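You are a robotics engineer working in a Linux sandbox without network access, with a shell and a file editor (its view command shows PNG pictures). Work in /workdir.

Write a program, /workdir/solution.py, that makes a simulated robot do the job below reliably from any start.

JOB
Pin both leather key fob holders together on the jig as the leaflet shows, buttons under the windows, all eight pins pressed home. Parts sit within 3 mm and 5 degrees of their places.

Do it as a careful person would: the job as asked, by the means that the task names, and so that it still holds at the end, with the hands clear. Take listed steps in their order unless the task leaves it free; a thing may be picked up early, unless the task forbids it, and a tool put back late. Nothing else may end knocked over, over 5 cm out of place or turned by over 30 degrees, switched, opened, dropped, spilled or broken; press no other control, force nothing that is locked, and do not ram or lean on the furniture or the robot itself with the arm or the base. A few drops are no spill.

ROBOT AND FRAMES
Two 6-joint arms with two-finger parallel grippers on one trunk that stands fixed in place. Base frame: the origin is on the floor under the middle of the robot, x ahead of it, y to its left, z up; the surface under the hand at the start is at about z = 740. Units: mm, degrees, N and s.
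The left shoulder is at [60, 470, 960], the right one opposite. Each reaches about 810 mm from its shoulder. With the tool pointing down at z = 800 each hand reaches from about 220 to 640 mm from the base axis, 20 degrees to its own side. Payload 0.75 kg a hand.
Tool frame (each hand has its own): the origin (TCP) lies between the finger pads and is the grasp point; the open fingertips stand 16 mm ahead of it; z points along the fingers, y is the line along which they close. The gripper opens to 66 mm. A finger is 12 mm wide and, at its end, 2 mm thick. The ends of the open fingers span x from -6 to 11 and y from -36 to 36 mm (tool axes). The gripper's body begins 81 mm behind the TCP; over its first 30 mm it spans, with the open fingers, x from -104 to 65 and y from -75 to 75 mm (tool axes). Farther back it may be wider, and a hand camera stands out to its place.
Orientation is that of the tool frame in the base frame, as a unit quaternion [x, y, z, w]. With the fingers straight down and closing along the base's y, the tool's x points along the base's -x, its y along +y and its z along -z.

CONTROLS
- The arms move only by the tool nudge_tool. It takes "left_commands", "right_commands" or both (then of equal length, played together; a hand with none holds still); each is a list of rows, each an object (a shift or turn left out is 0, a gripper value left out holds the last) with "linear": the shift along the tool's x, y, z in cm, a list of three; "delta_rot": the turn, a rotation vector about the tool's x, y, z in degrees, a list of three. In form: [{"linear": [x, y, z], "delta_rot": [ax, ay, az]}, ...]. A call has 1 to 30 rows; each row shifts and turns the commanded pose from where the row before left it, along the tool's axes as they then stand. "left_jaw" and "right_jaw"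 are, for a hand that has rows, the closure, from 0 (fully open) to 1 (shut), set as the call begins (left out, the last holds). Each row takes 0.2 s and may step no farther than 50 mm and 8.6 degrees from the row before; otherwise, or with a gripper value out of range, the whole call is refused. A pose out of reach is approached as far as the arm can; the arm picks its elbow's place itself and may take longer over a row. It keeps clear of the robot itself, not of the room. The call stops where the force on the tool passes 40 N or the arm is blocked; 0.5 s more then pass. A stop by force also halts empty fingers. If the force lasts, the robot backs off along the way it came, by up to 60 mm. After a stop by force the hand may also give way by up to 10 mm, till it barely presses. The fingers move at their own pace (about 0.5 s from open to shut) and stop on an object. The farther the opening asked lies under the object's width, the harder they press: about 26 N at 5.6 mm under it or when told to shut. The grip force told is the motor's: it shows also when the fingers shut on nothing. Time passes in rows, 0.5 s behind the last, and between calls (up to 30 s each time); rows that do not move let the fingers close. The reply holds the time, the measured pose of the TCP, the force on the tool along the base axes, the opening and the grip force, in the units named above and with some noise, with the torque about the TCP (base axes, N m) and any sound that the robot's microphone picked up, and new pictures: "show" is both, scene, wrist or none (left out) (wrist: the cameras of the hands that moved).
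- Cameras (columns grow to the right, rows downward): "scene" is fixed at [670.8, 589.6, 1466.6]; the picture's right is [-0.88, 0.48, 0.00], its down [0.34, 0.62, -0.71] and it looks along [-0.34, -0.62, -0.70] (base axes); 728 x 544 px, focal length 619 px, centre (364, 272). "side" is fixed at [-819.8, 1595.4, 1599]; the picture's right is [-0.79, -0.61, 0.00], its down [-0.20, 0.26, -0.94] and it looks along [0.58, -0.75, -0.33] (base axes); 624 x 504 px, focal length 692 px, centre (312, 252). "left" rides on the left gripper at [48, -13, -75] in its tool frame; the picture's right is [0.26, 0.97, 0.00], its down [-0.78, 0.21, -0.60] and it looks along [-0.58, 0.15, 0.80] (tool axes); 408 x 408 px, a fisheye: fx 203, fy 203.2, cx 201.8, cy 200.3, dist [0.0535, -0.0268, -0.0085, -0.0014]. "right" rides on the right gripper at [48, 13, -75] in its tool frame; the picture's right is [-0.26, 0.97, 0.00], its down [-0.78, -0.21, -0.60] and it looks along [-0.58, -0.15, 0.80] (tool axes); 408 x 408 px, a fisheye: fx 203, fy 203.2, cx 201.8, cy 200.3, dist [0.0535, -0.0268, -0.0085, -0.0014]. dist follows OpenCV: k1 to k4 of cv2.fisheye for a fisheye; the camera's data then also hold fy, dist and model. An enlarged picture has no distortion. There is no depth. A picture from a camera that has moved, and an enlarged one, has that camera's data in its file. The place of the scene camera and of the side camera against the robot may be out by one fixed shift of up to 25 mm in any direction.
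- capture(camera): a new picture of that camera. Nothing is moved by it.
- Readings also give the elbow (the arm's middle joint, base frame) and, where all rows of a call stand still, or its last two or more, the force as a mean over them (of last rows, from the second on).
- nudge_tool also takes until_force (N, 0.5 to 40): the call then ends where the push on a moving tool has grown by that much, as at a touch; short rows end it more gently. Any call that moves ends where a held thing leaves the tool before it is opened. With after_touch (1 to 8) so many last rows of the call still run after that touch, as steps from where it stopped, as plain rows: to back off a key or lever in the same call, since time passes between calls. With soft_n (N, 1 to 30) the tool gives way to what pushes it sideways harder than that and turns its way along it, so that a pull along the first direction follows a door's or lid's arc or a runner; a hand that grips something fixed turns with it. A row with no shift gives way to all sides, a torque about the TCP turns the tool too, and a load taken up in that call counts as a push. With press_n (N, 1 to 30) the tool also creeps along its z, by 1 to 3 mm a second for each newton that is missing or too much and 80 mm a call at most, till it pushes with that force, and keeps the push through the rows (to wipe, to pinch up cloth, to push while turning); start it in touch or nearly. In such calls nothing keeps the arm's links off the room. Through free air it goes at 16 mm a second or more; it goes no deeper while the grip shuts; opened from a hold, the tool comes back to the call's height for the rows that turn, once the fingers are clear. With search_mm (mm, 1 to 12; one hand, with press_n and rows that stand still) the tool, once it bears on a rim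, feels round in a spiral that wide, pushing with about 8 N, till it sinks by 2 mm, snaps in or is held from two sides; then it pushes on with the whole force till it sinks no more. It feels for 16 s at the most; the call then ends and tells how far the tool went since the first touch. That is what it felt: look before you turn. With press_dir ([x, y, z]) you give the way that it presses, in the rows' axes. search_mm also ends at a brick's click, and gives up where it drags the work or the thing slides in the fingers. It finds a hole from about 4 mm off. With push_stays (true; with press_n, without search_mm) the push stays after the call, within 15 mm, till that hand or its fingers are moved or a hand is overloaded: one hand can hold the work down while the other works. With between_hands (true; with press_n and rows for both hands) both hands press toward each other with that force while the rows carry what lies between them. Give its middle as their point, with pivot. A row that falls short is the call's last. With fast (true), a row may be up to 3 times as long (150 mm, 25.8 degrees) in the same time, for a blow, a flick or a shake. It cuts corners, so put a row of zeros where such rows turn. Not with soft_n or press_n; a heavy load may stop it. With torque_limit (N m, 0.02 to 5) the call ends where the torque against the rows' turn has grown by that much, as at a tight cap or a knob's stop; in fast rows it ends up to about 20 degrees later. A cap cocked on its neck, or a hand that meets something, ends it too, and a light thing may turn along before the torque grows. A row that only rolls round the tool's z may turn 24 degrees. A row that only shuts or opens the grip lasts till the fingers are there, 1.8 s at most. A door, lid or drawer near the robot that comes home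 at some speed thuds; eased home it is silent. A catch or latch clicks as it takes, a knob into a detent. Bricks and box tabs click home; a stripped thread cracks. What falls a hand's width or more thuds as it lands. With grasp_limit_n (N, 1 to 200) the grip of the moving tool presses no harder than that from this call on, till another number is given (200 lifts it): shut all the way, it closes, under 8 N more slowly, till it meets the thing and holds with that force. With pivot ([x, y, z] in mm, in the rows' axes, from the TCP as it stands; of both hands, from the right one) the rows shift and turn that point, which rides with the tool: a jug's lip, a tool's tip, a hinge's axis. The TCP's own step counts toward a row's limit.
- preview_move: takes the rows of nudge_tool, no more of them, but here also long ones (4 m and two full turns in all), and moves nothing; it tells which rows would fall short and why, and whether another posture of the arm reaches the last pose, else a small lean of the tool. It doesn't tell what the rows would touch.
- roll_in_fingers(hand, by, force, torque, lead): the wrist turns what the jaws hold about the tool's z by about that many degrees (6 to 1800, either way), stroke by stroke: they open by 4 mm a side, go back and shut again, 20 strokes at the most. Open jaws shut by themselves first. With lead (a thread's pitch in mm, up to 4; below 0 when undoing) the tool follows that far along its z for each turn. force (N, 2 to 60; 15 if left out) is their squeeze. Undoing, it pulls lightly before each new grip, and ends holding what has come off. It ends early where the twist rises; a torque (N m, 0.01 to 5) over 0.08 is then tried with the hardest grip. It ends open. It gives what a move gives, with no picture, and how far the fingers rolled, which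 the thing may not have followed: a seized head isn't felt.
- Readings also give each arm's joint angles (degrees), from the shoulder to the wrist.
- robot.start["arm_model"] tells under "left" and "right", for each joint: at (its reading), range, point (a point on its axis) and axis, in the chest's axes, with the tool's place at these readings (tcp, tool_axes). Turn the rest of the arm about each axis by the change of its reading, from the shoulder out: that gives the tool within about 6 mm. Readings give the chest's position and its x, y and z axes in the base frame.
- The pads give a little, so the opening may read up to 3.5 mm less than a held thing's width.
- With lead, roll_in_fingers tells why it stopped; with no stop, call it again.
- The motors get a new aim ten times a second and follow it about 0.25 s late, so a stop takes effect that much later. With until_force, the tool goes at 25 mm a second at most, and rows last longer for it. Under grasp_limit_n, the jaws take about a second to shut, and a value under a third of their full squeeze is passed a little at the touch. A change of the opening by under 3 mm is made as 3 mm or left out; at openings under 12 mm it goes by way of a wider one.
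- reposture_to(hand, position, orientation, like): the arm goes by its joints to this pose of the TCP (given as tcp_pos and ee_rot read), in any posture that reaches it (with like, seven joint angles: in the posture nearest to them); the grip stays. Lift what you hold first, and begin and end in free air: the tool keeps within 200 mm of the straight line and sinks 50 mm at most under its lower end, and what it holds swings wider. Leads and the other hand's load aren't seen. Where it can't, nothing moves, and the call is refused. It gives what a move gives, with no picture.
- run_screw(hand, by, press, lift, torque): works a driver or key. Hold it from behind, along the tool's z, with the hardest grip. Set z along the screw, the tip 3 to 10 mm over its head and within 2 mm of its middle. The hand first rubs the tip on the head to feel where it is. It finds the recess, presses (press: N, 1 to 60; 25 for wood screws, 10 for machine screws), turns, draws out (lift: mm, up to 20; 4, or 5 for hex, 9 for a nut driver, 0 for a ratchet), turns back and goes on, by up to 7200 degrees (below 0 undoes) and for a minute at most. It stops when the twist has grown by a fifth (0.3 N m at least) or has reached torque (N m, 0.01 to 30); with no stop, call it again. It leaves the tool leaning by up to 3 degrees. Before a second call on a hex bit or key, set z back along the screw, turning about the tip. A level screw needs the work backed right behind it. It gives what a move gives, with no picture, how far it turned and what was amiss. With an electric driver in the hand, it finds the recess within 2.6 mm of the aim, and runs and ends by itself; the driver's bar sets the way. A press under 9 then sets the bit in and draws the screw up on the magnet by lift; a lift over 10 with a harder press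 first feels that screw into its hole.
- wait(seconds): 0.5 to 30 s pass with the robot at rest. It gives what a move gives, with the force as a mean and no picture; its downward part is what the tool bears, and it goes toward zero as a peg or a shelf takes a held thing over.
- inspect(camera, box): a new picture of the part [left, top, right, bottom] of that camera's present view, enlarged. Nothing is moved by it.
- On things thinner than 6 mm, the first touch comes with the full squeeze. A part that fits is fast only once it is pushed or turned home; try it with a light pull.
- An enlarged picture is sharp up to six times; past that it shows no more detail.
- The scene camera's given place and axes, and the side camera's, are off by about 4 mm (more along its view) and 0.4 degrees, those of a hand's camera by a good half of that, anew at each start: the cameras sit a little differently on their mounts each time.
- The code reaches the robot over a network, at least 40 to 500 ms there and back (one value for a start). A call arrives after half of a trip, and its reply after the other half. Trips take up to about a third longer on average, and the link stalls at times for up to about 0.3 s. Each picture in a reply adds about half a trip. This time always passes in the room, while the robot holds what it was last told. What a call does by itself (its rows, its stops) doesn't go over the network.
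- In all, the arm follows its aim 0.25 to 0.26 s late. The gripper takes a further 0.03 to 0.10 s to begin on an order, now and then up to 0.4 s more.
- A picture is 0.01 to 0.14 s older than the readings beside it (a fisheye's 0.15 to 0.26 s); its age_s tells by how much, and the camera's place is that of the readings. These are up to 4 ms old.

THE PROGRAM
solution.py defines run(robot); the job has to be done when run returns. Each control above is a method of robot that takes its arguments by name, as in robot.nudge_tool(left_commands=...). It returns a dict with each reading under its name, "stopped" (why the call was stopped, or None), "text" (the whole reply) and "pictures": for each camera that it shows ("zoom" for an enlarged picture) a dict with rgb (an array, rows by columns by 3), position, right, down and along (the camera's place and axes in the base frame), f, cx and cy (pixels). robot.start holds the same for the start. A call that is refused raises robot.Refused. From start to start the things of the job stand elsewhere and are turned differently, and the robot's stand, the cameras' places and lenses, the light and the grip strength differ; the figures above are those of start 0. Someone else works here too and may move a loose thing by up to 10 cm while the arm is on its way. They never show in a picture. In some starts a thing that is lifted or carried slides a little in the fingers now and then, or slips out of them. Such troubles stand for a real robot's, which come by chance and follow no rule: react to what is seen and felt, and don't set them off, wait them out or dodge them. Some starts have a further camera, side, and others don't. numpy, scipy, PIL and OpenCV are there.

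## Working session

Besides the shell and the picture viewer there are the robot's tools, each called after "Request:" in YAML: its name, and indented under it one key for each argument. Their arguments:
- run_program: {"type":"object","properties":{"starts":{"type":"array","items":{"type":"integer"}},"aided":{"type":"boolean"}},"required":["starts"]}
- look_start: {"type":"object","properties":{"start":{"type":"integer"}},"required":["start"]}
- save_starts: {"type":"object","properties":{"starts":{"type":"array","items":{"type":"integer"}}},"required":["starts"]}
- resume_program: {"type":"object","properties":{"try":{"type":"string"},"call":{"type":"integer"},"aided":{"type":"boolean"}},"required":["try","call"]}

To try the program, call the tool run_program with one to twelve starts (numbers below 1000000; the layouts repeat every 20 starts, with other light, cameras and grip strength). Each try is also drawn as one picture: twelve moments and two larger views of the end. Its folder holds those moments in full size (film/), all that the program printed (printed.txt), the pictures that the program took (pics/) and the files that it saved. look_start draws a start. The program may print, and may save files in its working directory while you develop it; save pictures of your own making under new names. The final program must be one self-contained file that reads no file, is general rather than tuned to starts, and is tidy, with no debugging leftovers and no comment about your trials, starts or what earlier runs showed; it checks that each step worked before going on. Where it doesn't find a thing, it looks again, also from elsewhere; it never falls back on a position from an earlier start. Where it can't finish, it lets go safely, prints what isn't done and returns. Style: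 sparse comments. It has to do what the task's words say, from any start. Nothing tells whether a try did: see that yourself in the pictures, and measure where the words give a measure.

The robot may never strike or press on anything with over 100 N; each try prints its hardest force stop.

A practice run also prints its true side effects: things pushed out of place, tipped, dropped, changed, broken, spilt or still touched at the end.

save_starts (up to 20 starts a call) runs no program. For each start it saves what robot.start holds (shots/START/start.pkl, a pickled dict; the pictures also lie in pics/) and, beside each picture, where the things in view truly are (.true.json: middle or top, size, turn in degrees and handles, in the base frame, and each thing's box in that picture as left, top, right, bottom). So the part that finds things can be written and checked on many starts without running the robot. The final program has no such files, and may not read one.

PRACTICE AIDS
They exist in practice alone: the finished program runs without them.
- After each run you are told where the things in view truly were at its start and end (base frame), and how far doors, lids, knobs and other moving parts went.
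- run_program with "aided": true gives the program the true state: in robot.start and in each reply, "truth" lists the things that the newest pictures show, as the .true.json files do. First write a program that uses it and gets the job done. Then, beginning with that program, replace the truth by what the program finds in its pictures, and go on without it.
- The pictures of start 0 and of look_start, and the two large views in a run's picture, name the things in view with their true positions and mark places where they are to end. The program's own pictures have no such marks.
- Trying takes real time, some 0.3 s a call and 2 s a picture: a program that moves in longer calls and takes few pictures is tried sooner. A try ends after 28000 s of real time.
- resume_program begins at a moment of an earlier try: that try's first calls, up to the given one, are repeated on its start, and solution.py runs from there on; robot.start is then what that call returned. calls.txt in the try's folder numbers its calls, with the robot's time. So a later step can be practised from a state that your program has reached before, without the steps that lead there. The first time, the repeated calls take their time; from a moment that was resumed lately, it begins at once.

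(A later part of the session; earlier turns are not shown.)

```bash
cd /workdir && cat src/d_arm.py
```

```text
# ---------------------------------------------------------------- the arms

class Trouble(Exception):
    """A step did not work out; it may be tried again."""


def hinge(axis, angles):
    """Turns about the x (0), y (1) or z (2) axis, for any number of angles."""
    c, s = np.cos(np.radians(angles)), np.sin(np.radians(angles))
    i, j = (axis + 1) % 3, (axis + 2) % 3
    R = np.zeros(np.shape(angles) + (3, 3))
    R[..., axis, axis], R[..., i, i], R[..., j, j], R[..., i, j], R[..., j, i] = 1, c, c, -s, s
    return R


class Chain:
    """An arm's kinematics. Its angles are zero with the arm stretched straight up."""

    def __init__(self, start, side):
        model = start["arm_model"][side]
        P = np.array(model["point"]) + start["chest position"]
        upper = P[3] - P[1]
        self.shoulder = P[1]
        self.lengths = [np.linalg.norm(upper), np.linalg.norm(P[5] - P[3]), math.dist(model["tcp"], model["point"][5])]
        sign = math.copysign(1, model["axis"][0][2])
        crank = math.degrees(math.atan2(math.hypot(*upper[:2]), upper[2])) - model["at"][1]
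        self.signs, self.zeros = np.array([sign, 1, 1, sign, 1, sign]), np.array([0, crank, -crank, 0, 0, 0])
        self.low, self.high = (np.delete(model["range"], 2, 0) + self.zeros[:, None]).T
        self.low[2], self.low[4] = 14, 6

    def as_read(self, q):
        return np.insert((q - self.zeros) * self.signs, 2, 0).tolist()

    def links(self, q):
        """The tool's pose, and each joint's axis and a point on it."""
        R, p, axes, points = np.eye(3), self.shoulder, [], []
        for k, (axis, length) in enumerate(zip((2, 1, 1, 2, 1, 2), (0, *self.lengths[:2], 0, self.lengths[2], 0))):
            R = R @ hinge(axis, q[..., k])
            axes.append(R[..., axis])
            points.append(p + 0 * R[..., 2])
            p = p + R[..., 2] * length
        return pose(p, R), np.stack(axes, -2), np.stack(points, -2)

    def forward(self, q):
        return self.links(q)[0]

    def jacobian(self, q):
        M, axes, points = self.links(q)
        return np.hstack([np.radians(np.cross(axes, M[:3, 3] - points)), axes]).T

    def levers(self, q):
        """How the hand's weight loads each joint."""
        M, axes, points = self.links(q)
        weight = M[..., :3, :] @ [-25, 0, -110, 1]
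        return np.cross(weight[..., None, :] - points, axes)[..., 2] / [500, 500, 300, 100, 100, 100]

    def inverse(self, M):
        a, b, c = self.lengths
        w = M[..., :3, 3] - M[..., :3, 2] * c - self.shoulder
        d = np.minimum(np.linalg.norm(w, axis=-1), a + b - 1e-6)
        heading = np.degrees(np.arctan2(w[..., 1], w[..., 0]))
        slope = np.degrees(np.arctan2(np.hypot(w[..., 0], w[..., 1]), w[..., 2]))
        upper = slope - np.degrees(np.arccos((a * a + d * d - b * b) / (2 * a * d)))
        fore = slope + np.degrees(np.arccos((b * b + d * d - a * a) / (2 * b * d)))
        W = np.swapaxes(hinge(2, heading) @ hinge(1, fore), -1, -2) @ M[..., :3, :3]
        wrist = [np.arctan2(W[..., 1, 2], W[..., 0, 2]), np.arccos(np.clip(W[..., 2, 2], -1, 1)),
                 np.arctan2(W[..., 2, 1], -W[..., 2, 0])]
        return np.stack([heading, upper, fore - upper, *np.degrees(wrist)], -1)

    def room(self, q):
        """Degrees to the nearest limit, a straight elbow or wrist included."""
        return np.minimum(q - self.low, self.high - q).min(-1)


class Calibration:
    """Where the tool truly is at given joint readings, learnt from the pictures by a Kalman filter.

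    The state: a passing and a lasting offset of each joint, its sag, the shoulder's place, the tool's mount.
    """
    SPREAD = np.r_[0.1, 0.1, 0.1, 0.25, 0.2, 0.25, 1.5, 1.5, 1.5, 2, 2, 2, 0.01, 1.5, 1.5, 1.5, 1.5, 0.5,
                   20, 20, 5, 1.5, 1.5, 1.5, 0.4, 0.4, 0.4]

    def __init__(self, chain):
        self.chain, self.x, self.P = chain, np.zeros(len(self.SPREAD)), np.diag(self.SPREAD ** 2)

    def offsets(self, q):
        return self.x[:6] + self.x[6:12] + self.x[12:18] * self.chain.levers(q)

    def true_pose(self, q):
        M = self.chain.forward(q + self.offsets(q))
        return pose(self.x[18:21]) @ M @ twist(self.x[21:], np.zeros(3))

    def joints_for(self, T):
        true = self.chain.inverse(pose(-self.x[18:21]) @ T @ inv(twist(self.x[21:], np.zeros(3))))
        q = true - self.offsets(true - self.offsets(true))
        q[..., 2] *= true[..., 2] > 8
        return q

    def slopes(self, q):
        J, R = self.chain.jacobian(q + self.offsets(q)), self.true_pose(q)[:3, :3]
        return np.hstack([J, J, J * self.chain.levers(q), np.eye(6, 3), np.kron(np.eye(2), R)])

    def spread(self, q):
        H = self.slopes(q)
        return np.linalg.cholesky(H @ self.P @ H.T + 1e-6 * np.eye(6))

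    def age(self, travel):
        keep = math.exp(-travel / 150)
        self.x[:6] *= keep
        self.P[:6] *= keep
        self.P[:, :6] *= keep
        self.P[:6, :6] += np.diag(self.SPREAD[:6] ** 2) * (1 - keep ** 2)

    def doubt(self, factor):
        self.P[:6, :6] += np.diag((factor * self.SPREAD[:6]) ** 2)

    def learn(self, q, seen, information):
        floor = np.diag([0.1, 0.1, 0.1, 0.04, 0.04, 0.04]) ** 2
        H = self.slopes(q)
        S = H @ self.P @ H.T
        for _ in range(2):
            self.x += self.P @ H.T @ np.linalg.solve(S + 1e-5 * np.eye(6), gap_between(self.true_pose(q), seen))
        noise = np.linalg.inv(information + 1e-6 * np.eye(6)) + floor
        self.P -= self.P @ H.T @ np.linalg.solve(S + noise, H @ self.P)
        self.P = (self.P + self.P.T) / 2


class Arm:
    """Moves are planned in joint angles and sent as rows, with each joint's friction allowed for."""

    def __init__(self, robot, side):
        self.robot, self.side, self.sign = robot, side, 1 if side == "left" else -1
        self.chain = Chain(robot.start, side)
        self.calibration = Calibration(self.chain)
        self.sag, self.play = np.array([0, 0.5, -0.15, 0, 0.2, 0]), np.array([0.17, 0.88, 0.45, 0.2, 0.25, 0.22])
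        self.q = None
        self.note(robot.start)
        self.command = self.q.copy()
        self.lens = View(robot.start["pictures"][side])
        self.camera = inv(self.read) @ self.lens.read
        self.fingers = [Body("finger", finger_shape(k), pose(), k) for k in (1, -1)]
        self.palm = Body("palm", palm_shape(self.sign), pose())
        self.held, self.hold = None, None

    def note(self, reply):
        def get(name):
            return np.array(reply[f"{self.side}_{name}"], float)
        self.reply, self.gap = reply, float(get("finger_gap"))
        self.force = get("mean force" if f"{self.side}_mean force" in reply else "ft_force")
        self.read = pose(get("tcp_pos"), Rotation.from_quat(get("ee_rot")).as_matrix())
        before, self.q = self.q, self.chain.inverse(self.read)
        if before is not None:
            self.calibration.age(1 + np.abs(self.q - before) @ [8, 8, 6, 3, 3, 1.5])

    @property
    def pose(self):
        return self.calibration.true_pose(self.q)

    def riders(self):
        """The hand's own parts and what it holds, each put where it now is."""
        T = self.palm.pose = self.pose
        for finger in self.fingers:
            finger.pose = T @ pose([0, finger.side * self.gap / 2, 0])
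        if self.held:
            self.held.pose = T @ self.hold
        return self.fingers + [self.palm] + [self.held] * bool(self.held)

    def send(self, waypoints, still=0, opening=None, **options):
        """Commands these joint angles, a row each. Returns why the arm stopped early, or None."""
        rows, M = [], self.chain.forward(self.command)
        for q in waypoints:
            N = self.chain.forward(q)
            step, M = inv(M) @ N, N
            rows.append({"linear": (step[:3, 3] / 10).tolist(), "delta_rot": turn_of(step[:3, :3]).round(6).tolist()})
        rows += [{"linear": [0, 0, 0]}] * still
        if opening is not None:
            options[f"{self.side}_jaw"] = float(np.clip(1 - opening / 66, 0, 1))
        for k in range(0, len(rows), 30):
            self.note(self.robot.nudge_tool(**{f"{self.side}_commands": rows[k:k + 30]}, **options))
            if self.reply["stopped"]:
                self.command = self.q.copy()
                return self.reply["stopped"]
        if waypoints:
            self.command = waypoints[-1]
        return None

    def line(self, a, b, step):
        """Joint angles from a to b, close enough for one row each."""
        for n in range(1 + int(np.abs(b - a).max() / 9), 200):
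            points = np.linspace(a, b, n + 1)
            M = self.chain.forward(points)
            turned = Rotation.from_matrix(M[1:, :3, :3] @ np.swapaxes(M[:-1, :3, :3], 1, 2)).magnitude()
            if np.linalg.norm(np.diff(M[:, :3, 3], axis=0), axis=1).max() < step and np.degrees(turned.max()) < 8:
                break
        return list(points[1:])

    def response(self, q, command):
        """How far each joint moves from q under a command: hardly at all within its play."""
        pull = command + self.sag - q
        return pull - 0.9 * np.clip(pull, -self.play, self.play)

    def learn_friction(self, q):
        """Corrects the sag and play of the joints that have moved from q, or should have."""
        expected, moved = self.response(q, self.command), self.q - q
        way = np.sign(expected + moved)
        surprise = np.clip(moved - expected, -0.7, 0.7) * (np.maximum(way * expected, way * moved) > 0.25 * self.play)
        self.sag += 0.45 * surprise
        self.play = np.clip(self.play - 0.15 * way * surprise, 0.08, 1.3)

    def follow(self, path, step=40, free=True, **options):
        """Goes through these joint angles; free says that nothing will be touched."""
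        waypoints, q, command = [], self.q, self.command
        for goal in path:
            before, moving = q, np.abs(goal - q) > 0.05
            lag = np.where(moving, self.sag - 0.9 * np.sign(goal - q) * self.play, q - command)
            if np.abs(goal - q).max() > 0.5 and np.abs(q - lag - command).max() > 0.5:
                waypoints += self.line(command, q - lag, 45)
                command = q - lag
            waypoints += self.line(command, goal - lag, step)
            q, command = goal, goal - lag
        stopped = self.send(waypoints, **options)
        if free and not stopped:
            self.learn_friction(before)
        return stopped

    def straight(self, T):
        """Joint angles along the straight way to a true pose."""
        here = self.pose
        way = gap_between(here, T)
        n = int(max(np.linalg.norm(way[:3]) / 25, np.linalg.norm(way[3:]) / 10)) + 1
        return [self.calibration.joints_for(twist(way * k / n, here[:3, 3]) @ here) for k in range(1, n + 1)]

    def move(self, T, **options):
        return self.follow(self.straight(T), **options)

    def slide(self, shift, step=5, **options):
        """Shifts the command without turning it, which the arm follows more exactly than any turn."""
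        M, n = self.chain.forward(self.command), int(np.linalg.norm(shift) / step) + 1
        return self.send([self.chain.inverse(shifted(M, np.multiply(shift, k / n))) for k in range(1, n + 1)], **options)

    def trim(self, point, goal, free=True):
        """Brings a point given in tool axes to goal by a slide, chosen with each joint's play in mind."""
        T, q = self.pose, self.q
        J = self.chain.jacobian(q + self.calibration.offsets(q))
        at_point = J[:3] + np.radians(np.cross(J[3:].T, T[:3, :3] @ point)).T
        per_shift = np.linalg.inv(self.chain.jacobian(self.command))[:, :3]
        wanted, rng = goal - apply(T, point), np.random.default_rng(0)
        shift = wanted
        for width in (8, 4, 2, 1, 0.4, 0.15):
            tries = shift + np.vstack([np.zeros(3), width * rng.standard_normal((400, 3))])
            miss = (self.response(q, self.command + tries @ per_shift.T) @ at_point.T - wanted) * [1, 1, 0.4]
            shift = tries[np.argmin(np.sum(miss ** 2, 1) + 0.002 * np.sum((tries - wanted) ** 2, 1))]
        stopped = self.slide(shift, 2.5, still=1)
        if free and not stopped:
            self.learn_friction(q)
        return stopped

    def home_in(self, point, goal, tolerance, slack=1.5, free=True):
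        """Trims till the point is at goal, or up to slack mm over it. Returns whether it got there."""
        for _ in range(14):
            miss = apply(self.pose, point) - goal
            if np.abs(miss[:2]).max() < tolerance and -1.5 < miss[2] < slack:
                return True
            aim = goal + np.clip(0.4 * miss[2] - 0.5, 0, 20) * UP + 0.2 * miss * [1, 1, 0] * (np.abs(miss) < 1.5)
            if self.trim(point, aim, free):
                raise Trouble(f"the {self.side} hand met something")
        return False

    def set_jaws(self, opening, **options):
        return self.send([], 4, opening, **options)


def tool_axes(heading, tilt, roll=0.0):
    """Fingers down, leaning toward heading by tilt; with no roll the camera trails on the low side."""
    return hinge(2, heading) @ hinge(1, 180 - np.asarray(tilt, float)) @ hinge(2, roll)
```

```bash
cd /workdir && cat src/e_bench.py
```

```text
# ---------------------------------------------------------------- what is where

LYING = rot_y(-90)


def sure(result, share=0.5, count=30):
    return result.share >= share and result.count >= count


class Bench:
    """The model of the bench, kept in step with what the cameras see."""

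    def __init__(self, robot):
        self.robot = robot
        self.arms = [Arm(robot, "left"), Arm(robot, "right")]
        self.board = Body("board", board_shape(), pose())
        self.jig = Body("jig", jig_shape(), pose([-9, 0, NEST_Z]))
        self.fixed = [self.board, self.jig] + [Body("rack", rack_shape(), pose([-120, 279 * k, BOARD_Z])) for k in (1, -1)]
        self.leaflet = Body("leaflet", leaflet_shape(), pose([190, -70, TABLE_Z + 2]))
        self.platform = Body("platform", platform_shape(), pose())
        self.parts = {}
        for k, colour in LEATHER.items():
            for kind, shape, y, z in (("plain shell", plain_shape(colour), 155, 765), ("welt", welt_shape(), 243, 759),
                                      ("window shell", window_shape(colour), 331, 759)):
                self.parts[kind, k] = Body(kind, shape, pose([35, k * y, z]), k)
        self.loose = list(self.parts.values())
        for k, colour in REMOTE.items():
            self.parts["remote", k] = Body("remote", remote_shape(colour), pose([0, 0, BOARD_Z + 8.9]), k)
        self.pin_shape = pin_shape()

    @property
    def pins(self):
        return [body for body in self.loose if body.kind == "pin"]

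    def bodies(self, arm=None):
        resting = [b for b in self.loose if all(b is not a.held for a in self.arms)]
        return self.fixed + [self.leaflet, self.platform] + resting + (arm.riders() if arm else [])

    def place_of(self, kind, side):
        return self.jig.pose @ pose([0, side * NEST_Y, LAYERS[kind]])

    def terrain(self, without=None):
        return Terrain([b for b in self.bodies() if b is not without])

    # ---- pictures

    def picture(self, arm, around=None):
        """A new picture from the hand: the whole of it, or enlarged around some points."""
        if around is None:
            view = View(self.robot.capture(camera=arm.side)["pictures"][arm.side])
        else:
            arm.lens.pose = arm.pose @ arm.camera
            uv = arm.lens.project(around)[0]
            half = np.clip(np.ptp(uv, axis=0).max() / 2, 34, 150)
            middle = np.clip((uv.min(0) + uv.max(0)) / 2, half, arm.lens.size - half)
            box = [int(v) for v in (*(middle - half), *(middle + half))]
            view = View(self.robot.inspect(camera=arm.side, box=box)["pictures"]["zoom"])
        view.pose = arm.pose @ arm.camera
        return view

    def look(self, arm, around=None, skip=None):
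        """Takes a wide picture, and a close one if asked, and learns from them where the hand is."""
        marks = [b for b in self.bodies() if b in self.fixed or (b.kind in LAYERS and b is not skip)]
        arm.note(self.robot.wait(seconds=0.5))
        views = [self.picture(arm)]
        self.register(arm, views, marks)
        if around is not None:
            views.append(self.picture(arm, around() if callable(around) else around))
        return views

    def sharpen(self, arm, views, marks):
        """Learns from a close picture just where the hand is against these marks."""
        calibration, scene, T = arm.calibration, self.bodies(arm), arm.pose
        calibration.doubt(0.3)
        result = fit_camera(views[1:], marks, scene, T[:3, 3], calibration.spread(arm.q), 3, arm.riders())
        if sure(result, 0.45, 30):
            calibration.learn(arm.q, views[1].pose @ inv(arm.camera), result.information)
        for view in views:
            view.pose = arm.pose @ arm.camera

    def register(self, arm, views, marks):
        calibration = arm.calibration
        for doubt in (0.7, 4, 10):
            calibration.doubt(doubt)
            scene, T = self.bodies(arm), arm.pose
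            for view in views:
                view.pose = T @ arm.camera
            result = fit_camera(views, marks, scene, T[:3, 3], calibration.spread(arm.q), 4, arm.riders())
            if sure(result, 0.45, 60):
                calibration.learn(arm.q, views[0].pose @ inv(arm.camera), result.information)
                return
        raise Trouble(f"the {arm.side} camera can't make out the bench")

    def measure_fingers(self, arm):
        """Finds how the camera sits against the fingertips."""
        tips = apply(arm.pose, box((-8, 14), (-40, 40), (2, 18)))
        view = self.picture(arm, tips)
        scene, T = self.bodies(arm), arm.pose
        result = fit_camera([view], arm.fingers, scene, view.pose[:3, 3].copy(), spread_of(2.5, 0.25), 4)
        if not sure(result, 0.5, 80):
            raise Trouble(f"the {arm.side} camera can't make out its fingers")
        arm.camera = inv(T) @ view.pose

    def measure_hold(self, arm, views):
        """Finds how the held thing sits in the fingers. Returns how far it has moved in them."""
        body, before = arm.held, arm.hold
        for shift, angle in ((1.5, 3), (5, 12)):
            arm.hold = before
            scene, T = self.bodies(arm), arm.pose
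            spread = np.kron(np.eye(2), T[:3, :3]) @ spread_of([shift, 0.5, shift], [0.5 * angle, angle, 0.5 * angle])
            if sure(fit_body(views, body, scene, spread, 4, apply(T, PAD)), 0.55, 25):
                arm.hold = inv(T) @ body.pose
                return
        raise Trouble(f"the {body} can't be made out in the fingers")

    # ---- finding things

    def find_kit(self, view):
        """Finds the board with its kit in a picture, wherever it lies in front of the robot."""
        kit, best = self.fixed + self.loose, (Fit(), view.read)
        starts = [(x, y, 0) for x in range(380, 661, 40) for y in range(-160, 161, 40)]
        for start in sorted(starts, key=lambda p: math.dist(p, (500, -40, 0))):
            view.pose = shifted(view.read, -np.array(start))
            result = fit_camera([view], kit, kit, self.jig.at, spread_of([20, 20, 12], [0.5, 0.5, 3]), 4)
            if result.count > best[0].count:
                best = result, view.pose
            if sure(result, 0.6, 200):
                break
        if not sure(best[0], 0.4, 150):
            return False
        M = view.read @ inv(best[1])
        M = pose([*apply(M, BOARD_Z * UP)[:2], 0], rot_z(yaw_of(M)))
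        for body in kit + [self.leaflet]:
            body.pose = M @ body.pose
        view.pose = M @ best[1]
        return True

    def find_leaflet(self, views):
        tries = []
        for x in (160, 195, 230):
            for y in range(-200, 121, 64):
                self.leaflet.pose = self.board.pose @ pose([x, y, TABLE_Z + 2])
                spread = spread_of([18, 30, 0.1], [0.01, 0.01, 5])
                tries.append((fit_body(views, self.leaflet, self.bodies(), spread).count, self.leaflet.pose))
        self.leaflet.pose = max(tries, key=lambda t: t[0])[1]

    def refit(self, arm, views, body, shift, angle, rounds=3):
        """Fits a thing that lies about, within the freedom that its lying leaves it."""
        level = abs(lean_of(body.pose) - 90 * (body.kind == "pin")) < 2
        tilt = (1 if body.kind == "pin" else 0.3 + 0.1 * angle) if level else 0.7 * angle
        spread = spread_of([shift, shift, 0.3 + (0.05 if level else 0.4) * shift], [tilt, tilt, angle])
        return fit_body(views, body, self.bodies(arm), spread, rounds)

    def guesses(self, body, place, view):
        """The ways in which a thing spotted at this place may be lying."""
        terrain, eye, rind = self.terrain(body), view.pose[:3, 3], rind_of(body.shape)
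        ray, turns = unit(place[:3, 3] - eye), [place[:3, :3], rot_z(180) @ place[:3, :3]]
        near = apply(place, np.vstack([rind, rind * [-1, -1, -1]]) * 1.2)
        floor = terrain.under(near)
        if np.ptp(floor) > 3:
            uphill = np.r_[(floor - floor.mean()) @ near[:, :2], 0]
            for R, angle in [(R, angle) for R in turns for angle in (14, 30)]:
                turns.append(turn(angle * unit(np.cross(-R[:, 2] if body.kind == "pin" else uphill, UP))) @ R)
        poses = []
        for R in turns + [rot_y(180)] * (body.kind == "pin"):
            for dx, dy in ((0, 0), (-6, -6), (-6, 6), (6, -6), (6, 6)):
                at = place[:3, 3]
                for _ in range(2):
                    z = terrain.lowered(body.shape, pose(at + [dx, dy, 0], R))[2, 3]
                    at = eye + ray * (z - eye[2]) / ray[2]
                if all(M[1] is not R or abs(M[0][2] - z) > 4 for M in poses):
                    poses.append((at, R))
        return [pose(at, R) for at, R in poses]

    def confirm(self, arm, body, place, wide):
        """Looks closely at a place where a thing was spotted, and puts it in the model if it is there."""
        before, body.pose = body.pose, place
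        radius = np.linalg.norm(corners_of(body) - body.at, axis=1).max()
        view = self.picture(arm, body.at + radius * np.vstack([np.eye(3), -np.eye(3)]))
        tries = []
        for body.pose in self.guesses(body, place, wide):
            result = self.refit(arm, [view], body, 3, 9, 4)
            tries.append((result.count * result.share, result, body.pose))
        _, result, body.pose = max(tries, key=lambda t: t[0])
        twin = any(b is not body and b.kind == body.kind and math.dist(b.at, body.at) < 9 for b in self.loose)
        if twin or not sure(result, 0.5, 25):
            body.pose = before
            return False
        if body not in self.loose:
            self.loose.append(body)
        return True

    def seek(self, arm, view, body, most=1):
        """Looks in a wide picture for a thing that is not in the model, or for more pins."""
        rest = {"pin": 752, "remote": BOARD_Z + 8.9, "plain shell": 760}.get(body.kind, 755)
        probe = Body(body.kind, body.shape, pose([0, 0, rest], LYING if body.kind == "pin" else np.eye(3)))
        scene, eye, misses = self.bodies(arm), view.pose[:3, 3], 0
        for place in spot(view, probe, scene, *(self.board.at[:2] + [[-260, -520], [260, 520]])):
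            ray = unit(place[:3, 3] - eye)
            first = scene[cast(scene, eye, ray[None])[1][0]]
            if first.kind in ("finger", "palm", "platform", "leaflet") or ray[2] > -0.55:
                continue
            if any(np.linalg.norm(np.cross(b.at - eye, ray)) < 8 for b in self.loose if b.kind == body.kind):
                continue
            if self.confirm(arm, body, place, view):
                body, most = Body("pin", self.pin_shape, pose()), most - 1
            else:
                misses += 1
            if most == 0 or misses == (5 if probe.kind == "pin" else 2):
                return

    @property
    def missing(self):
        return [body for body in self.parts.values() if body not in self.loose]

    def seek_missing(self, arm, view):
        for body in self.missing:
            self.seek(arm, view, body)
        if len(self.pins) < 8:
            self.seek(arm, view, Body("pin", self.pin_shape, pose()), 8 - len(self.pins))
```

```bash
cd /workdir && cat src/f_plan.py src/g_job.py; ls runs/020_start0/pics | tail
```

```text
# ---------------------------------------------------------------- choosing grasps

# For each way to pinch a part: the fingers' turn on it, the width, the height of their lowest corner, a cost.
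PINCHES = {"plain shell": [(0, 58, -2.0, 0)], "welt": [(0, 58, 0.6, 0)], "window shell": [(0, 41.5, 3.7, 0)],
           "remote": [(0, 35, -3.0, 0), (90, 58, -3.0, 3)]}
HOVER = 14


def grid(*ranges):
    return [a.ravel().astype(float) for a in np.meshgrid(*ranges, indexing="ij")]


class Grasps:
    """Poses of the tool in a thing's own axes, each with the width pinched, the opening and a cost."""

    def __init__(self, tools, width, opening, cost):
        self.tools = tools
        self.width, self.opening, self.cost = (a + np.zeros(len(tools)) for a in (width, opening, cost))

    def __len__(self):
        return len(self.tools)

    def __getitem__(self, i):
        return Grasps(self.tools[i], self.width[i], self.opening[i], self.cost[i])


def part_grasps(kind):
    reach = {"remote": 6, "window shell": 12}.get(kind, 24)
    way, tilt, roll, along, sway, wide = grid(range(len(PINCHES[kind])), range(-55, 56, 5), (0, 180), (-1, -0.5, 0, 0.5, 1),
                                              (-30, -15, 0, 15, 30) if kind == "remote" else [0], (1, 0))
    yaw, width, low, cost = np.array(PINCHES[kind])[way.astype(int)].T
    across = hinge(2, yaw) @ hinge(0, sway)
    R = across @ hinge(1, 180 - tilt) @ hinge(2, roll)
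    a = np.radians(tilt)
    tip = np.column_stack([along * reach - 4 * (kind == "welt") + 2 * np.sin(a), 0 * a, low + 5 * np.abs(np.sin(a))])
    view = np.abs(tilt + np.where(roll > 0, -25, 25))
    cost = cost + view / 25 + np.abs(along) * 1.5 + np.abs(sway) / 4 + 2 * (1 - wide)
    return Grasps(pose(np.einsum("nij,nj->ni", across, tip) - R @ PAD, R), width,
                  np.minimum(width + np.where(wide, 14, 5), 66), cost)


def pin_grasps(spins):
    """The fingers point along the needle, or off it by bend, from all round."""
    spin, bend, roll, skew, place, wide = grid(spins, (35, 45, 52, 60, 68, 76, 90, 105, 120, 135, 180), (0, 180),
                                               (-30, -15, 0, 15, 30), range(3), (1, 0))
    z, width, depth, cost = np.array([(0, 12.2, 3.2, 0), (-11, 6, 2.2, 9), (-22, 2.2, 1.5, 12)])[place.astype(int)].T
    R = hinge(2, spin) @ hinge(1, 180 - bend) @ hinge(0, skew) @ hinge(2, roll)
    centre = PAD - np.outer(depth, UP)
    cost = cost + np.abs(bend - 58) / 15 + np.abs(skew) / 3 + 2 * (1 - wide)
    return Grasps(pose(np.outer(z, UP) - np.einsum("nij,nj->ni", R, centre), R), width, width + np.where(wide, 11, 4), cost)


def strain(arm, T):
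    """A cost for tool poses that rises near the arm's limits; also the hover above must be in reach."""
    room = np.minimum(*(arm.chain.room(arm.calibration.joints_for(shifted(T, h * UP))) for h in (0, 40)))
    return np.where(room > 5, (np.maximum(24 - room, 0) / 8) ** 2, np.inf)


def crowding(terrain, arm, T, opening):
    clear = terrain.clearance(arm, T, opening)
    return np.where(clear > -0.2, 1.0 * (terrain.clearance(arm, T, opening, 2) < clear - 2), np.inf)


def rate(arm, terrain, places, grasps, extra=0.0, most=1):
    """The cheapest ways to have the hand at one of these places with one of these grasps.

    Returns their costs, and the numbers of their places and grasps.
    """
    T = (places[:, None] @ grasps.tools).reshape(-1, 4, 4)
    cost = (grasps.cost + np.zeros((len(places), 1)) + extra).ravel()
    cost[T[:, 2, 2] > -0.15] = np.inf
    order = np.argsort(cost)[:np.isfinite(cost).sum()]
    done = np.zeros(0, int)
    for k in range(0, len(order), 400):
        i = order[k:k + 400]
        if len(done) >= most and cost[i[0]] > cost[done[most - 1]]:
            break
        cost[i] += strain(arm, T[i])
        i = i[np.isfinite(cost[i])]
        cost[i] += crowding(terrain, arm, T[i], grasps.opening[i % len(grasps)])
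        done = np.r_[done, i[np.isfinite(cost[i])]]
        done = done[np.argsort(cost[done])]
    return (cost[done[:most]], *np.divmod(done[:most], len(grasps)))


def travel(bench, arm, q, **options):
    """Goes to these joint angles, lifting the arm at its shoulder wherever the way is not clear."""
    load = apply(inv(arm.pose) @ arm.riders()[-1].pose, rind_of(arm.held.shape)) if arm.held else ()
    steps = np.array([arm.q] + arm.line(arm.q, q, 20))
    ends = arm.calibration.true_pose(steps)
    reach = np.linalg.norm(ends[:, :2, 3] - arm.chain.shoulder[:2], axis=1)
    clear = bench.terrain().clearance(arm, ends, 66 if not arm.held else arm.gap, 3, load)
    lift = np.degrees(np.maximum(20 - clear, 0) / reach)
    lift = np.maximum.reduce([lift, np.r_[lift[1:], 0], np.r_[0, lift[:-1]]])
    steps[:, 1] -= lift
    path = list(steps[int(lift[0] == 0):]) + [q] * bool(lift[-1])
    if arm.follow(path, **options):
        raise Trouble(f"the {arm.side} arm was stopped on its way")


# ---------------------------------------------------------------- the job

def spun_like(place, other):
    """A pin's pose, spun about its own axis to be as near as can be to another."""
    x = place[:3, :3].T @ other[:3, 0]
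    return place @ pose(R=rot_z(math.degrees(math.atan2(x[1], x[0]))))


class Job:
    def __init__(self, robot):
        self.robot, self.bench = robot, Bench(robot)
        self.active = None

    def park(self, arm):
        q = arm.chain.inverse(pose([340, arm.sign * 470, 1010], tool_axes(0, 10, -90 * arm.sign)))
        travel(self.bench, arm, q)

    def use(self, arm):
        """One arm works at a time; the other waits at its side."""
        if self.active not in (None, arm):
            self.park(self.active)
        self.active = arm

    def hover(self, arm, x, y, height=1000):
        """Puts the camera over a place on the board, looking down, as nearly as the arm reaches."""
        self.use(arm)
        eye = apply(self.bench.board.pose, [x, y, height])
        out = eye[:2] - arm.chain.shoulder[:2]
        for short in range(0, 400, 20):
            R = tool_axes(math.degrees(math.atan2(out[1], out[0])) + 35 * arm.sign, 35, 180)
            q = arm.calibration.joints_for(pose(eye - np.r_[short * unit(out), 0] - R @ arm.camera[:3, 3], R))
            if arm.chain.room(q) > 8:
                break
        travel(self.bench, arm, q, opening=66)

    def survey(self):
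        bench = self.bench
        for arm in bench.arms:
            q = arm.chain.inverse(pose([340, arm.sign * 470, 1040], tool_axes(0, 10, -90 * arm.sign)))
            arm.follow([q], opening=66)
        scene = View(self.robot.capture(camera="scene")["pictures"]["scene"])
        if not bench.find_kit(scene):
            raise Trouble("the kit was not found")
        bench.find_leaflet([scene])
        for arm in bench.arms:
            for n, (x, y) in enumerate(((0, 290), (0, 80), (-170, 80), (-170, 290))):
                self.hover(arm, x, arm.sign * y)
                view = bench.look(arm)[0]
                if n == 0:
                    bench.measure_fingers(arm)
                    view = bench.look(arm)[0]
                bench.seek_missing(arm, view)
        bench.platform.pose = pose(np.mean([arm.calibration.x[18:21] for arm in bench.arms], axis=0))
        for arm in bench.arms[::-1]:
            for x, y in ((-100, 190), (-100, 0), (110, 0), (110, 190), (110, 360), (-100, 380)):
                if bench.missing or len(bench.pins) < 8:
                    self.hover(arm, x, arm.sign * y, 960)
                    bench.seek_missing(arm, bench.look(arm)[0])

    # ---- picking up and putting down

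    def steer(self, arm, see, point, gate, tolerance, angle):
        """Brings the hand to gate mm over the pose that see() finds for it in new pictures."""
        for n in range(7):
            T = see()
            goal = apply(T, point)
            for _ in range(3):
                if np.linalg.norm(gap_between(arm.pose, T)[3:] * [0.4, 0.4, 1]) < angle * (1 + 0.1 * n):
                    break
                if arm.move(shifted(T, (gate + 10) * UP), still=1):
                    raise Trouble(f"the {arm.side} hand met something")
            miss = apply(arm.pose, point) - goal
            if n and math.hypot(*miss[:2]) < 1 + tolerance and miss[2] < gate + 3:
                return goal
            arm.home_in(point, goal + gate * UP, max(tolerance, 0.7))
        raise Trouble(f"the {arm.side} hand could not be lined up")

    def sink(self, arm, point, goal):
        """Straight down to the height of goal; returns how far above it the hand stays."""
        for _ in range(2):
            left = (apply(arm.pose, point) - goal)[2]
            if left < 0.4 or arm.slide(-left * UP, 3):
                break
        return (apply(arm.pose, point) - goal)[2]

    def rise(self, arm, height=25, **options):
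        start = arm.pose
        arm.follow([arm.calibration.joints_for(shifted(start, h * UP)) for h in np.linspace(0, height, 4)[1:]],
                   free=False, **options)

    def pick(self, arm, body, grasp):
        bench, tool, opening = self.bench, grasp.tools[0], grasp.opening[0]
        self.use(arm)
        gate = np.clip(1 - bench.terrain().clearance(arm, (body.pose @ tool)[None], opening, 4)[0], 5, 22)
        travel(bench, arm, arm.calibration.joints_for(shifted(body.pose @ tool, (gate + HOVER) * UP)), opening=opening)

        def see():
            views, before = bench.look(arm, lambda: corners_of(body, 4), body), body.pose
            if not sure(bench.refit(arm, views, body, 3, 4, 4), 0.5, 30):
                bench.loose.remove(body)
                raise Trouble(f"the {body} is no longer where it was")
            if body.kind == "pin":
                body.pose = spun_like(body.pose, before)
            return body.pose @ tool

        goal = self.steer(arm, see, PAD, gate, min(0.3 * (opening - grasp.width[0]), 1.2), 1.5)
        arm.home_in(PAD, goal, min(0.3 * (opening - grasp.width[0]), 1.2), 0.6)
        arm.set_jaws(0)
        if abs(arm.gap + 1.5 - grasp.width[0]) > 3:
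            arm.set_jaws(opening)
            raise Trouble(f"the fingers missed the {body}")
        arm.held, arm.hold = body, inv(arm.pose) @ body.pose
        arm.hold[1, 3] = (inv(tool))[1, 3]
        self.rise(arm)

    def put(self, arm, place, gate, drop, opening, tolerance=0.5):
        bench, body = self.bench, arm.held
        travel(bench, arm, arm.calibration.joints_for(shifted(place @ inv(arm.hold), (gate + HOVER) * UP)))

        def see():
            views = bench.look(arm, lambda: np.vstack([corners_of(arm.riders()[-1], 4), corners_of(body, 4) - body.at + place[:3, 3]]))
            bench.measure_hold(arm, views)
            bench.sharpen(arm, views, [b for b in bench.bodies() if b.kind != "pin"])
            bench.measure_hold(arm, views)
            return place @ inv(arm.hold)

        point = arm.hold[:3, 3]
        goal = self.steer(arm, see, point, gate + 1, tolerance, 0.5)
        for _ in range(3):
            if arm.home_in(point, goal + gate * UP, 0.35, 0.8):
                arm.slide((goal + drop * UP - apply(arm.pose, point))[2] * UP, 1)
                if arm.home_in(point, goal + drop * UP, tolerance, 0.8, False):
                    break
        arm.set_jaws(opening)
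        arm.held, body.pose = None, place
        self.rise(arm)
        views = bench.look(arm, corners_of(body, 6), body)
        bench.sharpen(arm, views, self.bench.fixed)
        return fit_body(views, body, bench.bodies(arm), spread_of(1.5, 2), 4)
276_zoom.json
276_zoom.png
277_zoom.json
277_zoom.png
278_zoom.json
278_zoom.png
```

```bash
cd /workdir && ls -la runs/020_start0/pics | tail -8; cat solution.py; cat dev/hooks.py dev/e_flat.py dev/mk.sh dev/x.sh dev/state.py dev/dbg.py dev/scene0.py
```

```text
drwxr-xr-x 2 agent agent   4096 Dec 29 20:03 .
drwxr-xr-x 4 agent agent   4096 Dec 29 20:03 ..
-rw-r--r-- 1 agent agent    199 Jan  1  1970 276_zoom.json
-rw-r--r-- 1 agent agent 173950 Jan  1  1970 276_zoom.png
-rw-r--r-- 1 agent agent    196 Jan  1  1970 277_zoom.json
-rw-r--r-- 1 agent agent 620798 Jan  1  1970 277_zoom.png
-rw-r--r-- 1 agent agent    198 Jan  1  1970 278_zoom.json
-rw-r--r-- 1 agent agent 588711 Jan  1  1970 278_zoom.png
def run(robot):
    print(list(robot.start.keys()))
    robot.inspect(camera='scene',box=[240,275,345,355])
    robot.inspect(camera='scene',box=[270,305,310,345])


# ==== dev hooks
import pickle, time, traceback, functools
np.set_printoptions(precision=2,suppress=True,linewidth=220)
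_out=open('dbg.txt','w'); _n=[0]; JOB=[None]; _calls=[0]; _t=[0]
def P(*a): print('[%d %.0f]'%(_calls[0],_t[0]),*[round(float(x),2) if isinstance(x,(float,np.floating)) else x for x in a],file=_out,flush=True)
def overlay(v,bodies,scene,spacing=3):
    e=Edges(v,bodies,scene,3,spacing); im=v.rgb.astype(np.uint8).copy()
    if len(e):
        ok=((e.peaks>0.25)&(np.abs(e.places)<1.5)).any(1)
        for p,o in zip(e.uv,ok): cv2.circle(im,(int(round((p[0]-.5)*16)),int(round((p[1]-.5)*16))),11,(0,255,255) if o else (255,0,0),-1,cv2.LINE_AA,4)
    return im
def save(tag,v,bodies,scene):
    _n[0]+=1; f='o%03d_%s.jpg'%(_n[0],tag); cv2.imwrite(f,overlay(v,bodies,scene)[...,::-1]); return f
def rel(b):
    M=inv(JOB[0].bench.board.pose)@b.pose
    if b.kind=='pin': return '%s at %s head %.0f pitch %.1f'%(b,M[:3,3],np.degrees(np.arctan2(-M[1,2],-M[0,2])),np.degrees(np.arcsin(-M[2,2])))
    return '%s at %s rot %s'%(b,M[:3,3],turn_of(M[:3,:3]))
def hook(cls,name):
    def deco(f):
        old=getattr(cls,name); setattr(cls,name,lambda *a,**k:f(old,*a,**k)); return f
    return deco
@hook(Bench,'register')
def _(old,self,arm,views,marks):
    T=arm.pose
    try: old(self,arm,views,marks)
    except Trouble: P('REGISTER FAILED',save('regfail',views[0],marks,self.bodies(arm))); raise
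    P('  reg',arm.side,gap_between(T,arm.pose),'%.2f/%d'%(_last[0].share,_last[0].count),save('reg',views[0],marks,self.bodies(arm)))
_last=[None]; _fit=fit
def fit(*a,**k):
    _last[0]=_fit(*a,**k); return _last[0]
@hook(Bench,'picture')
def _(old,self,arm,around=None):
    _pic[0]=old(self,arm,around); return _pic[0]
_pic=[None]
@hook(Bench,'measure_fingers')
def _(old,self,arm):
    c=arm.camera
    try: old(self,arm)
    finally: P('fingers',gap_between(c,arm.camera),'%.2f/%d'%(_last[0].share,_last[0].count),save('fing',_pic[0],arm.fingers,self.bodies(arm)))
@hook(Bench,'confirm')
def _(old,self,arm,body,place,wide):
    ok=old(self,arm,body,place,wide); sc=self.bodies(arm)
    r=fit_body([_pic[0]],body,sc,spread_of(.001,.001),1) if ok else Fit()
    P(' confirm',ok,rel(body) if ok else '%s %s'%(body,place[:3,3]-self.board.at),'%.2f/%d'%(r.share,r.count),save('conf',_pic[0],[body] if ok else [self.board],sc)); return ok
class Spy:
    def __init__(s,r): s.r=r; s.start=r.start; s.Refused=r.Refused; s.truth=r.start.get('truth')
    def __getattr__(s,n):
        def f(**k):
            r=getattr(s.r,n)(**k); _calls[0]+=1; _t[0]=r.get('t',_t[0])
            if r.get('truth'): s.truth=r['truth']
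            extra=[l for l in r['text'].split('\n') if not l.startswith(('left','right','chest','t:','stops so far')) and n=='nudge_tool']
            if extra or r.get('stopped'): P('  !!',r.get('stopped'),extra)
            return r
        return f

@hook(Bench,'measure_hold')
def _(old,self,arm,views):
    h=arm.hold
    try: old(self,arm,views)
    finally: P('  hold moved',gap_between(h,arm.hold),'%.2f/%d'%(_last[0].share,_last[0].count),'gap',arm.gap,save('hold',views[-1],[arm.held]+self.fixed,self.bodies(arm)))
@hook(Bench,'sharpen')
def _(old,self,arm,views,marks):
    T=arm.pose; old(self,arm,views,marks); P('  sharp',gap_between(T,arm.pose),'%.2f/%d'%(_last[0].share,_last[0].count))
@hook(Bench,'refit')
def _(old,self,arm,views,body,*a):
    M=body.pose; r=old(self,arm,views,body,*a)
    if len(views)>1: P('  refit',gap_between(M,body.pose),'%.2f/%d'%(r.share,r.count),save('refit',views[-1],[body]+arm.fingers,self.bodies(arm)))
    return r
@hook(Arm,'home_in')
def _(old,self,point,goal,*a):
    m=apply(self.pose,point)-goal; n=_calls[0]; f=self.force; r=old(self,point,goal,*a); P('  home_in',a,m,'->',apply(self.pose,point)-goal,_calls[0]-n,'calls',r,'dF',self.force-f); return r
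@hook(Job,'sink')
def _(old,self,arm,point,goal):
    m=apply(arm.pose,point)-goal; f=arm.force; r=old(self,arm,point,goal); P('  sink',m,'->',apply(arm.pose,point)-goal,'dF',arm.force-f); return r
@hook(Arm,'set_jaws')
def _(old,self,o,**k):
    r=old(self,o,**k); P('  jaws',o,self.gap,self.reply[self.side+'_gripper_force']); return r
def describe(T):
    z=T[:3,2]; return 'head %.0f tilt %.0f camz %.1f'%(np.degrees(np.arctan2(z[1],z[0])),np.degrees(np.arccos(-z[2])),T[2,0])
@hook(Job,'pick')
def _(old,self,arm,body,grasp):
    P('PICK',arm.side,rel(body),describe(body.pose@grasp.tools[0]),'width',grasp.width,grasp.opening,'cost',grasp.cost); return old(self,arm,body,grasp)
_jl=open('joints.txt','w')
@hook(Arm,'send')
def _(old,self,way,*a,**k):
    c,q,T=self.command,self.q,self.pose; r=old(self,way,*a,**k)
    print(_calls[0],self.side[0],len(way),'dc',self.command-c,'dq',self.q-q,'lag',self.q-self.command,'q',self.q.round(),'sag',self.sag,'play',self.play,file=_jl,flush=True); return r

@hook(Bench,'look')
def _(old,self,arm,*a):
    q=arm.q; r=old(self,arm,*a); print('creep',arm.q-q,file=_jl); return r
def run(robot):
    job=JOB[0]=Job(Spy(robot)); t=time.process_time(); b=job.bench
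    try:
        job.survey()
        for kind in LAYERS:
            G=part_grasps(kind)
            for side in (1,-1):
                body=b.parts[kind,side]
                goal=b.place_of(kind,side); ter=b.terrain(); old=body.pose; body.pose=goal; ter2=b.terrain(); body.pose=old; out=[]
                for arm in b.arms:
                    c,_,g=rate(arm,ter,body.pose[None],G,most=300)
                    if len(c)==0: continue
                    H=G[g]; H.cost=c
                    c2,_,g2=rate(arm,ter2,goal[None],H)
                    if len(c2): out.append((c2[0],arm,H[g2]))
                _,arm,H=min(out,key=lambda o:o[0])
                job.pick(arm,body,H)
                P('PUT')
                gate,drop={'plain shell':(7.5,2.3),'remote':(6,0.3),'welt':(12,0.3),'window shell':(8,0.3)}[kind]
                r=job.put(arm,goal,gate,drop,H.opening[0])
                P('RESULT',body,gap_between(goal,body.pose),'%.2f/%d'%(r.share,r.count),save('result',_pic[0],[body,b.jig],b.bodies(arm)))
        job.park(job.active)
    except Exception: P(traceback.format_exc())
    P('cpu',time.process_time()-t)
#!/bin/bash
# build solution.py from the src modules plus an experiment
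cd /workdir; cat src/[a-${UPTO:-z}]_*.py "$@" > solution.py; python -c "import ast;ast.parse(open('solution.py').read())"
#!/bin/bash
# run a dev script on top of the src modules
cd /workdir; f=$(mktemp /tmp/x_XXXX.py); cat src/[a-${UPTO:-z}]_*.py dev/dbg.py dev/scene0.py dev/state.py "$1" > $f; shift; python $f "$@"; rm $f
class FakeRobot:
    def __init__(s,n): s.start=pickle.load(open(f'/workdir/shots/{n%20}/start.pkl','rb'))
def load_bench(d):
    n=int(d.split('start')[-1]); b=Bench(FakeRobot(n)); st=pickle.load(open(d+'/state.pkl','rb'))
    for x in b.fixed: x.pose=st['board']@x.pose
    b.leaflet.pose=st['leaflet']; b.loose=[]
    for k,s,M in st['loose']:
        x=Body('pin',b.pin_shape,M) if k=='pin' else b.parts[k,s]; x.pose=M; b.loose.append(x)
    for a,(x,P,c) in zip(b.arms,st['cal']): a.calibration.x,a.calibration.P,a.camera=x,P,c
    b.platform.pose=pose(np.mean([a.calibration.x[18:21] for a in b.arms],axis=0))
    return b
def describe(T):
    z=T[:3,2]; return 'head %4.0f tilt %3.0f camz %.1f'%(np.degrees(np.arctan2(z[1],z[0])),np.degrees(np.arccos(-z[2])),T[2,0])
import pickle, json, time, sys, glob, os
np.set_printoptions(precision=2,suppress=True,linewidth=200)
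sys.path.insert(0,'/workdir/dev')
from mont import mont
def overlay(v,bodies,scene,scale=1,spacing=3):
    e=Edges(v,bodies,scene,3,spacing); im=cv2.resize(v.rgb.astype(np.uint8),None,fx=scale,fy=scale,interpolation=cv2.INTER_CUBIC)
    if len(e):
        ok=((e.peaks>0.25)&(np.abs(e.places)<1.5)).any(1)
        for p,o in zip(e.uv,ok): cv2.circle(im,(int(round((p[0]*scale-.5)*16)),int(round((p[1]*scale-.5)*16))),14,(0,255,255) if o else (255,0,0),-1,cv2.LINE_AA,4)
    return im
def scene0(O=np.array([470,-35,0.])):
    B=lambda n,s,x,y,z:Body(n,s,pose(O+[x,y,z]))
    sc=[B('board',board_shape(),0,0,0),B('jig',jig_shape(),-9,0,NEST_Z)]
    for sg,c in((1,'tan'),(-1,'green')):
        sc+=[B('rack',rack_shape(),-120,sg*279,BOARD_Z),B('plain',plain_shape(c),35,sg*155,765),B('welt',welt_shape(),35,sg*243,759),B('window',window_shape(c),35,sg*331,759)]
    return sc
def origin_of(s):
    import glob
    for f in glob.glob(f'/workdir/shots/{s%20}/pics/*.true.json'):
        c=[t['centre'] for t in json.load(open(f))['things'] if t['name']=='plain shell']
        if len(c)==2: return np.r_[np.array(max(c,key=lambda p:p[1]))[:2]-[35,155],0]
```

View /workdir/runs/020_start0/pics/276_zoom.png

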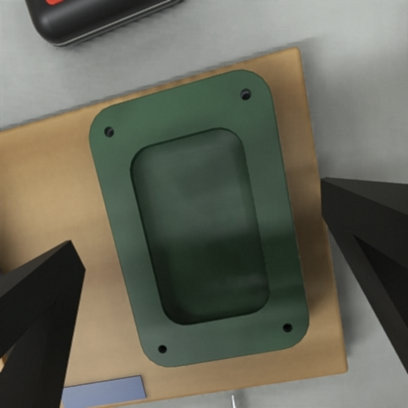

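View /workdir/runs/020_start0/pics/277_zoom.png

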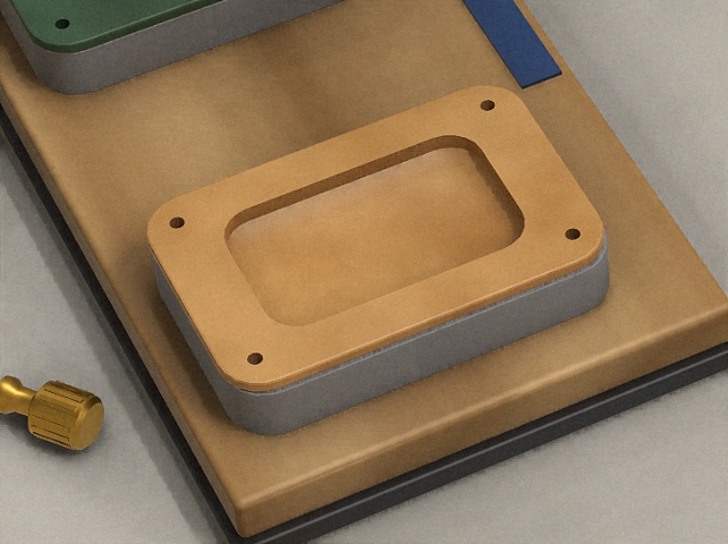

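View /workdir/runs/020_start0/pics/278_zoom.png

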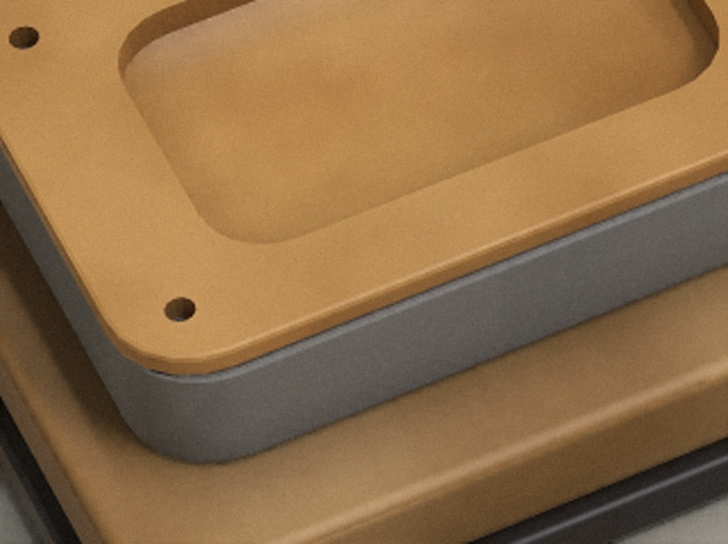

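```bash
cd /workdir && ls start0/pics; python - <<'E'
import json,glob
for f in sorted(glob.glob('shots/0/pics/*.true.json')):
    d=json.load(open(f)); print(f,[k for k in d if k!='things'])
    if 'scene' in f:
        for t in d['things']: print(t)
E
ls runs/019_start0 | head -30; tail -30 runs/019_start0/printed.txt
```

```text
000_left.json
000_left.png
000_right.json
000_right.png
000_scene.json
000_scene.png
000_side.json
000_side.png
shots/0/pics/000_left.true.json ['time_s']
shots/0/pics/000_right.true.json ['time_s']
shots/0/pics/000_scene.true.json ['time_s']
{'name': 'plain shell', 'centre': [505.0, 120.0, 763.0], 'size': [88.0, 58.0, 9.0], 'yaw': 0.0, 'tilt': 0, 'foot_top_z': [759.0, 767.0], 'box': [260, 353, 332, 406]}
{'name': 'car remote', 'centre': [557.0, -73.0, 761.0], 'size': [58.0, 35.0, 19.0], 'yaw': 94.0, 'tilt': 0, 'foot_top_z': [752.0, 771.0], 'box': [196, 285, 230, 319]}
{'name': 'ring welt', 'centre': [489.0, 208.0, 761.0], 'size': [121.0, 58.0, 5.0], 'yaw': 0.0, 'tilt': 0, 'foot_top_z': [759.0, 764.0], 'box': [286, 401, 378, 463]}
{'name': 'window shell', 'centre': [505.0, 296.0, 765.0], 'size': [88.0, 58.0, 12.0], 'yaw': 0.0, 'tilt': 0, 'foot_top_z': [759.0, 771.0], 'box': [315, 456, 398, 526]}
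{'name': 'plain shell', 'centre': [505.0, -190.0, 763.0], 'size': [88.0, 58.0, 9.0], 'yaw': 0.0, 'tilt': 0, 'foot_top_z': [759.0, 767.0], 'box': [190, 226, 249, 262]}
{'name': 'car remote', 'centre': [363.0, -210.0, 761.0], 'size': [58.0, 35.0, 19.0], 'yaw': -68.0, 'tilt': 0, 'foot_top_z': [752.0, 771.0], 'box': [277, 200, 310, 226]}
{'name': 'ring welt', 'centre': [489.0, -278.0, 761.0], 'size': [121.0, 58.0, 5.0], 'yaw': 0.0, 'tilt': 0, 'foot_top_z': [759.0, 764.0], 'box': [176, 200, 245, 233]}
{'name': 'window shell', 'centre': [505.0, -366.0, 765.0], 'size': [88.0, 58.0, 12.0], 'yaw': 0.0, 'tilt': 0, 'foot_top_z': [759.0, 771.0], 'box': [162, 175, 215, 204]}
{'name': 'stitching pin', 'centre': [293.0, -10.0, 746.0], 'size': [12.0, 12.0, 41.0], 'yaw': 180.0, 'tilt': 90, 'foot_top_z': [738.0, 753.0], 'box': [375, 266, 390, 284]}
{'name': 'stitching pin', 'centre': [301.0, 251.0, 751.0], 'size': [12.0, 12.0, 41.0], 'yaw': -159.0, 'tilt': 106, 'foot_top_z': [738.0, 765.0], 'box': [462, 390, 491, 406]}
{'name': 'stitching pin', 'centre': [580.0, 147.0, 758.0], 'size': [12.0, 12.0, 41.0], 'yaw': 2.0, 'tilt': 90, 'foot_top_z': [750.0, 765.0], 'box': [245, 408, 262, 435]}
{'name': 'stitching pin', 'centre': [297.0, 12.0, 746.0], 'size': [12.0, 12.0, 41.0], 'yaw': -163.0, 'tilt': 90, 'foot_top_z': [738.0, 753.0], 'box': [381, 280, 400, 295]}
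{'name': 'stitching pin', 'centre': [541.0, 2.0, 758.0], 'size': [12.0, 12.0, 41.0], 'yaw': 38.0, 'tilt': 90, 'foot_top_z': [750.0, 765.0], 'box': [229, 329, 254, 341]}
{'name': 'stitching pin', 'centre': [369.0, -86.0, 758.0], 'size': [12.0, 12.0, 41.0], 'yaw': -91.0, 'tilt': 90, 'foot_top_z': [750.0, 765.0], 'box': [310, 251, 333, 262]}
{'name': 'stitching pin', 'centre': [605.0, -350.0, 746.0], 'size': [12.0, 12.0, 41.0], 'yaw': 79.0, 'tilt': 90, 'foot_top_z': [740.0, 752.0], 'box': [135, 207, 142, 224]}
{'name': 'stitching pin', 'centre': [287.0, -338.0, 746.0], 'size': [12.0, 12.0, 41.0], 'yaw': 180.0, 'tilt': 90, 'foot_top_z': [737.0, 754.0], 'box': [296, 163, 307, 176]}
shots/0/pics/000_side.true.json ['time_s']
calls.txt
dbg.txt
film
film.png
joints.txt
o001_reg.jpg
o002_fing.jpg
o003_reg.jpg
o004_conf.jpg
o005_conf.jpg
o006_conf.jpg
o007_conf.jpg
o008_conf.jpg
o009_conf.jpg
o010_reg.jpg
o011_conf.jpg
o012_reg.jpg
o013_conf.jpg
o014_conf.jpg
o015_reg.jpg
o016_reg.jpg
o017_fing.jpg
o018_reg.jpg
o019_conf.jpg
o020_conf.jpg
o021_reg.jpg
o022_reg.jpg
o023_reg.jpg
o024_reg.jpg
o025_refit.jpg
```

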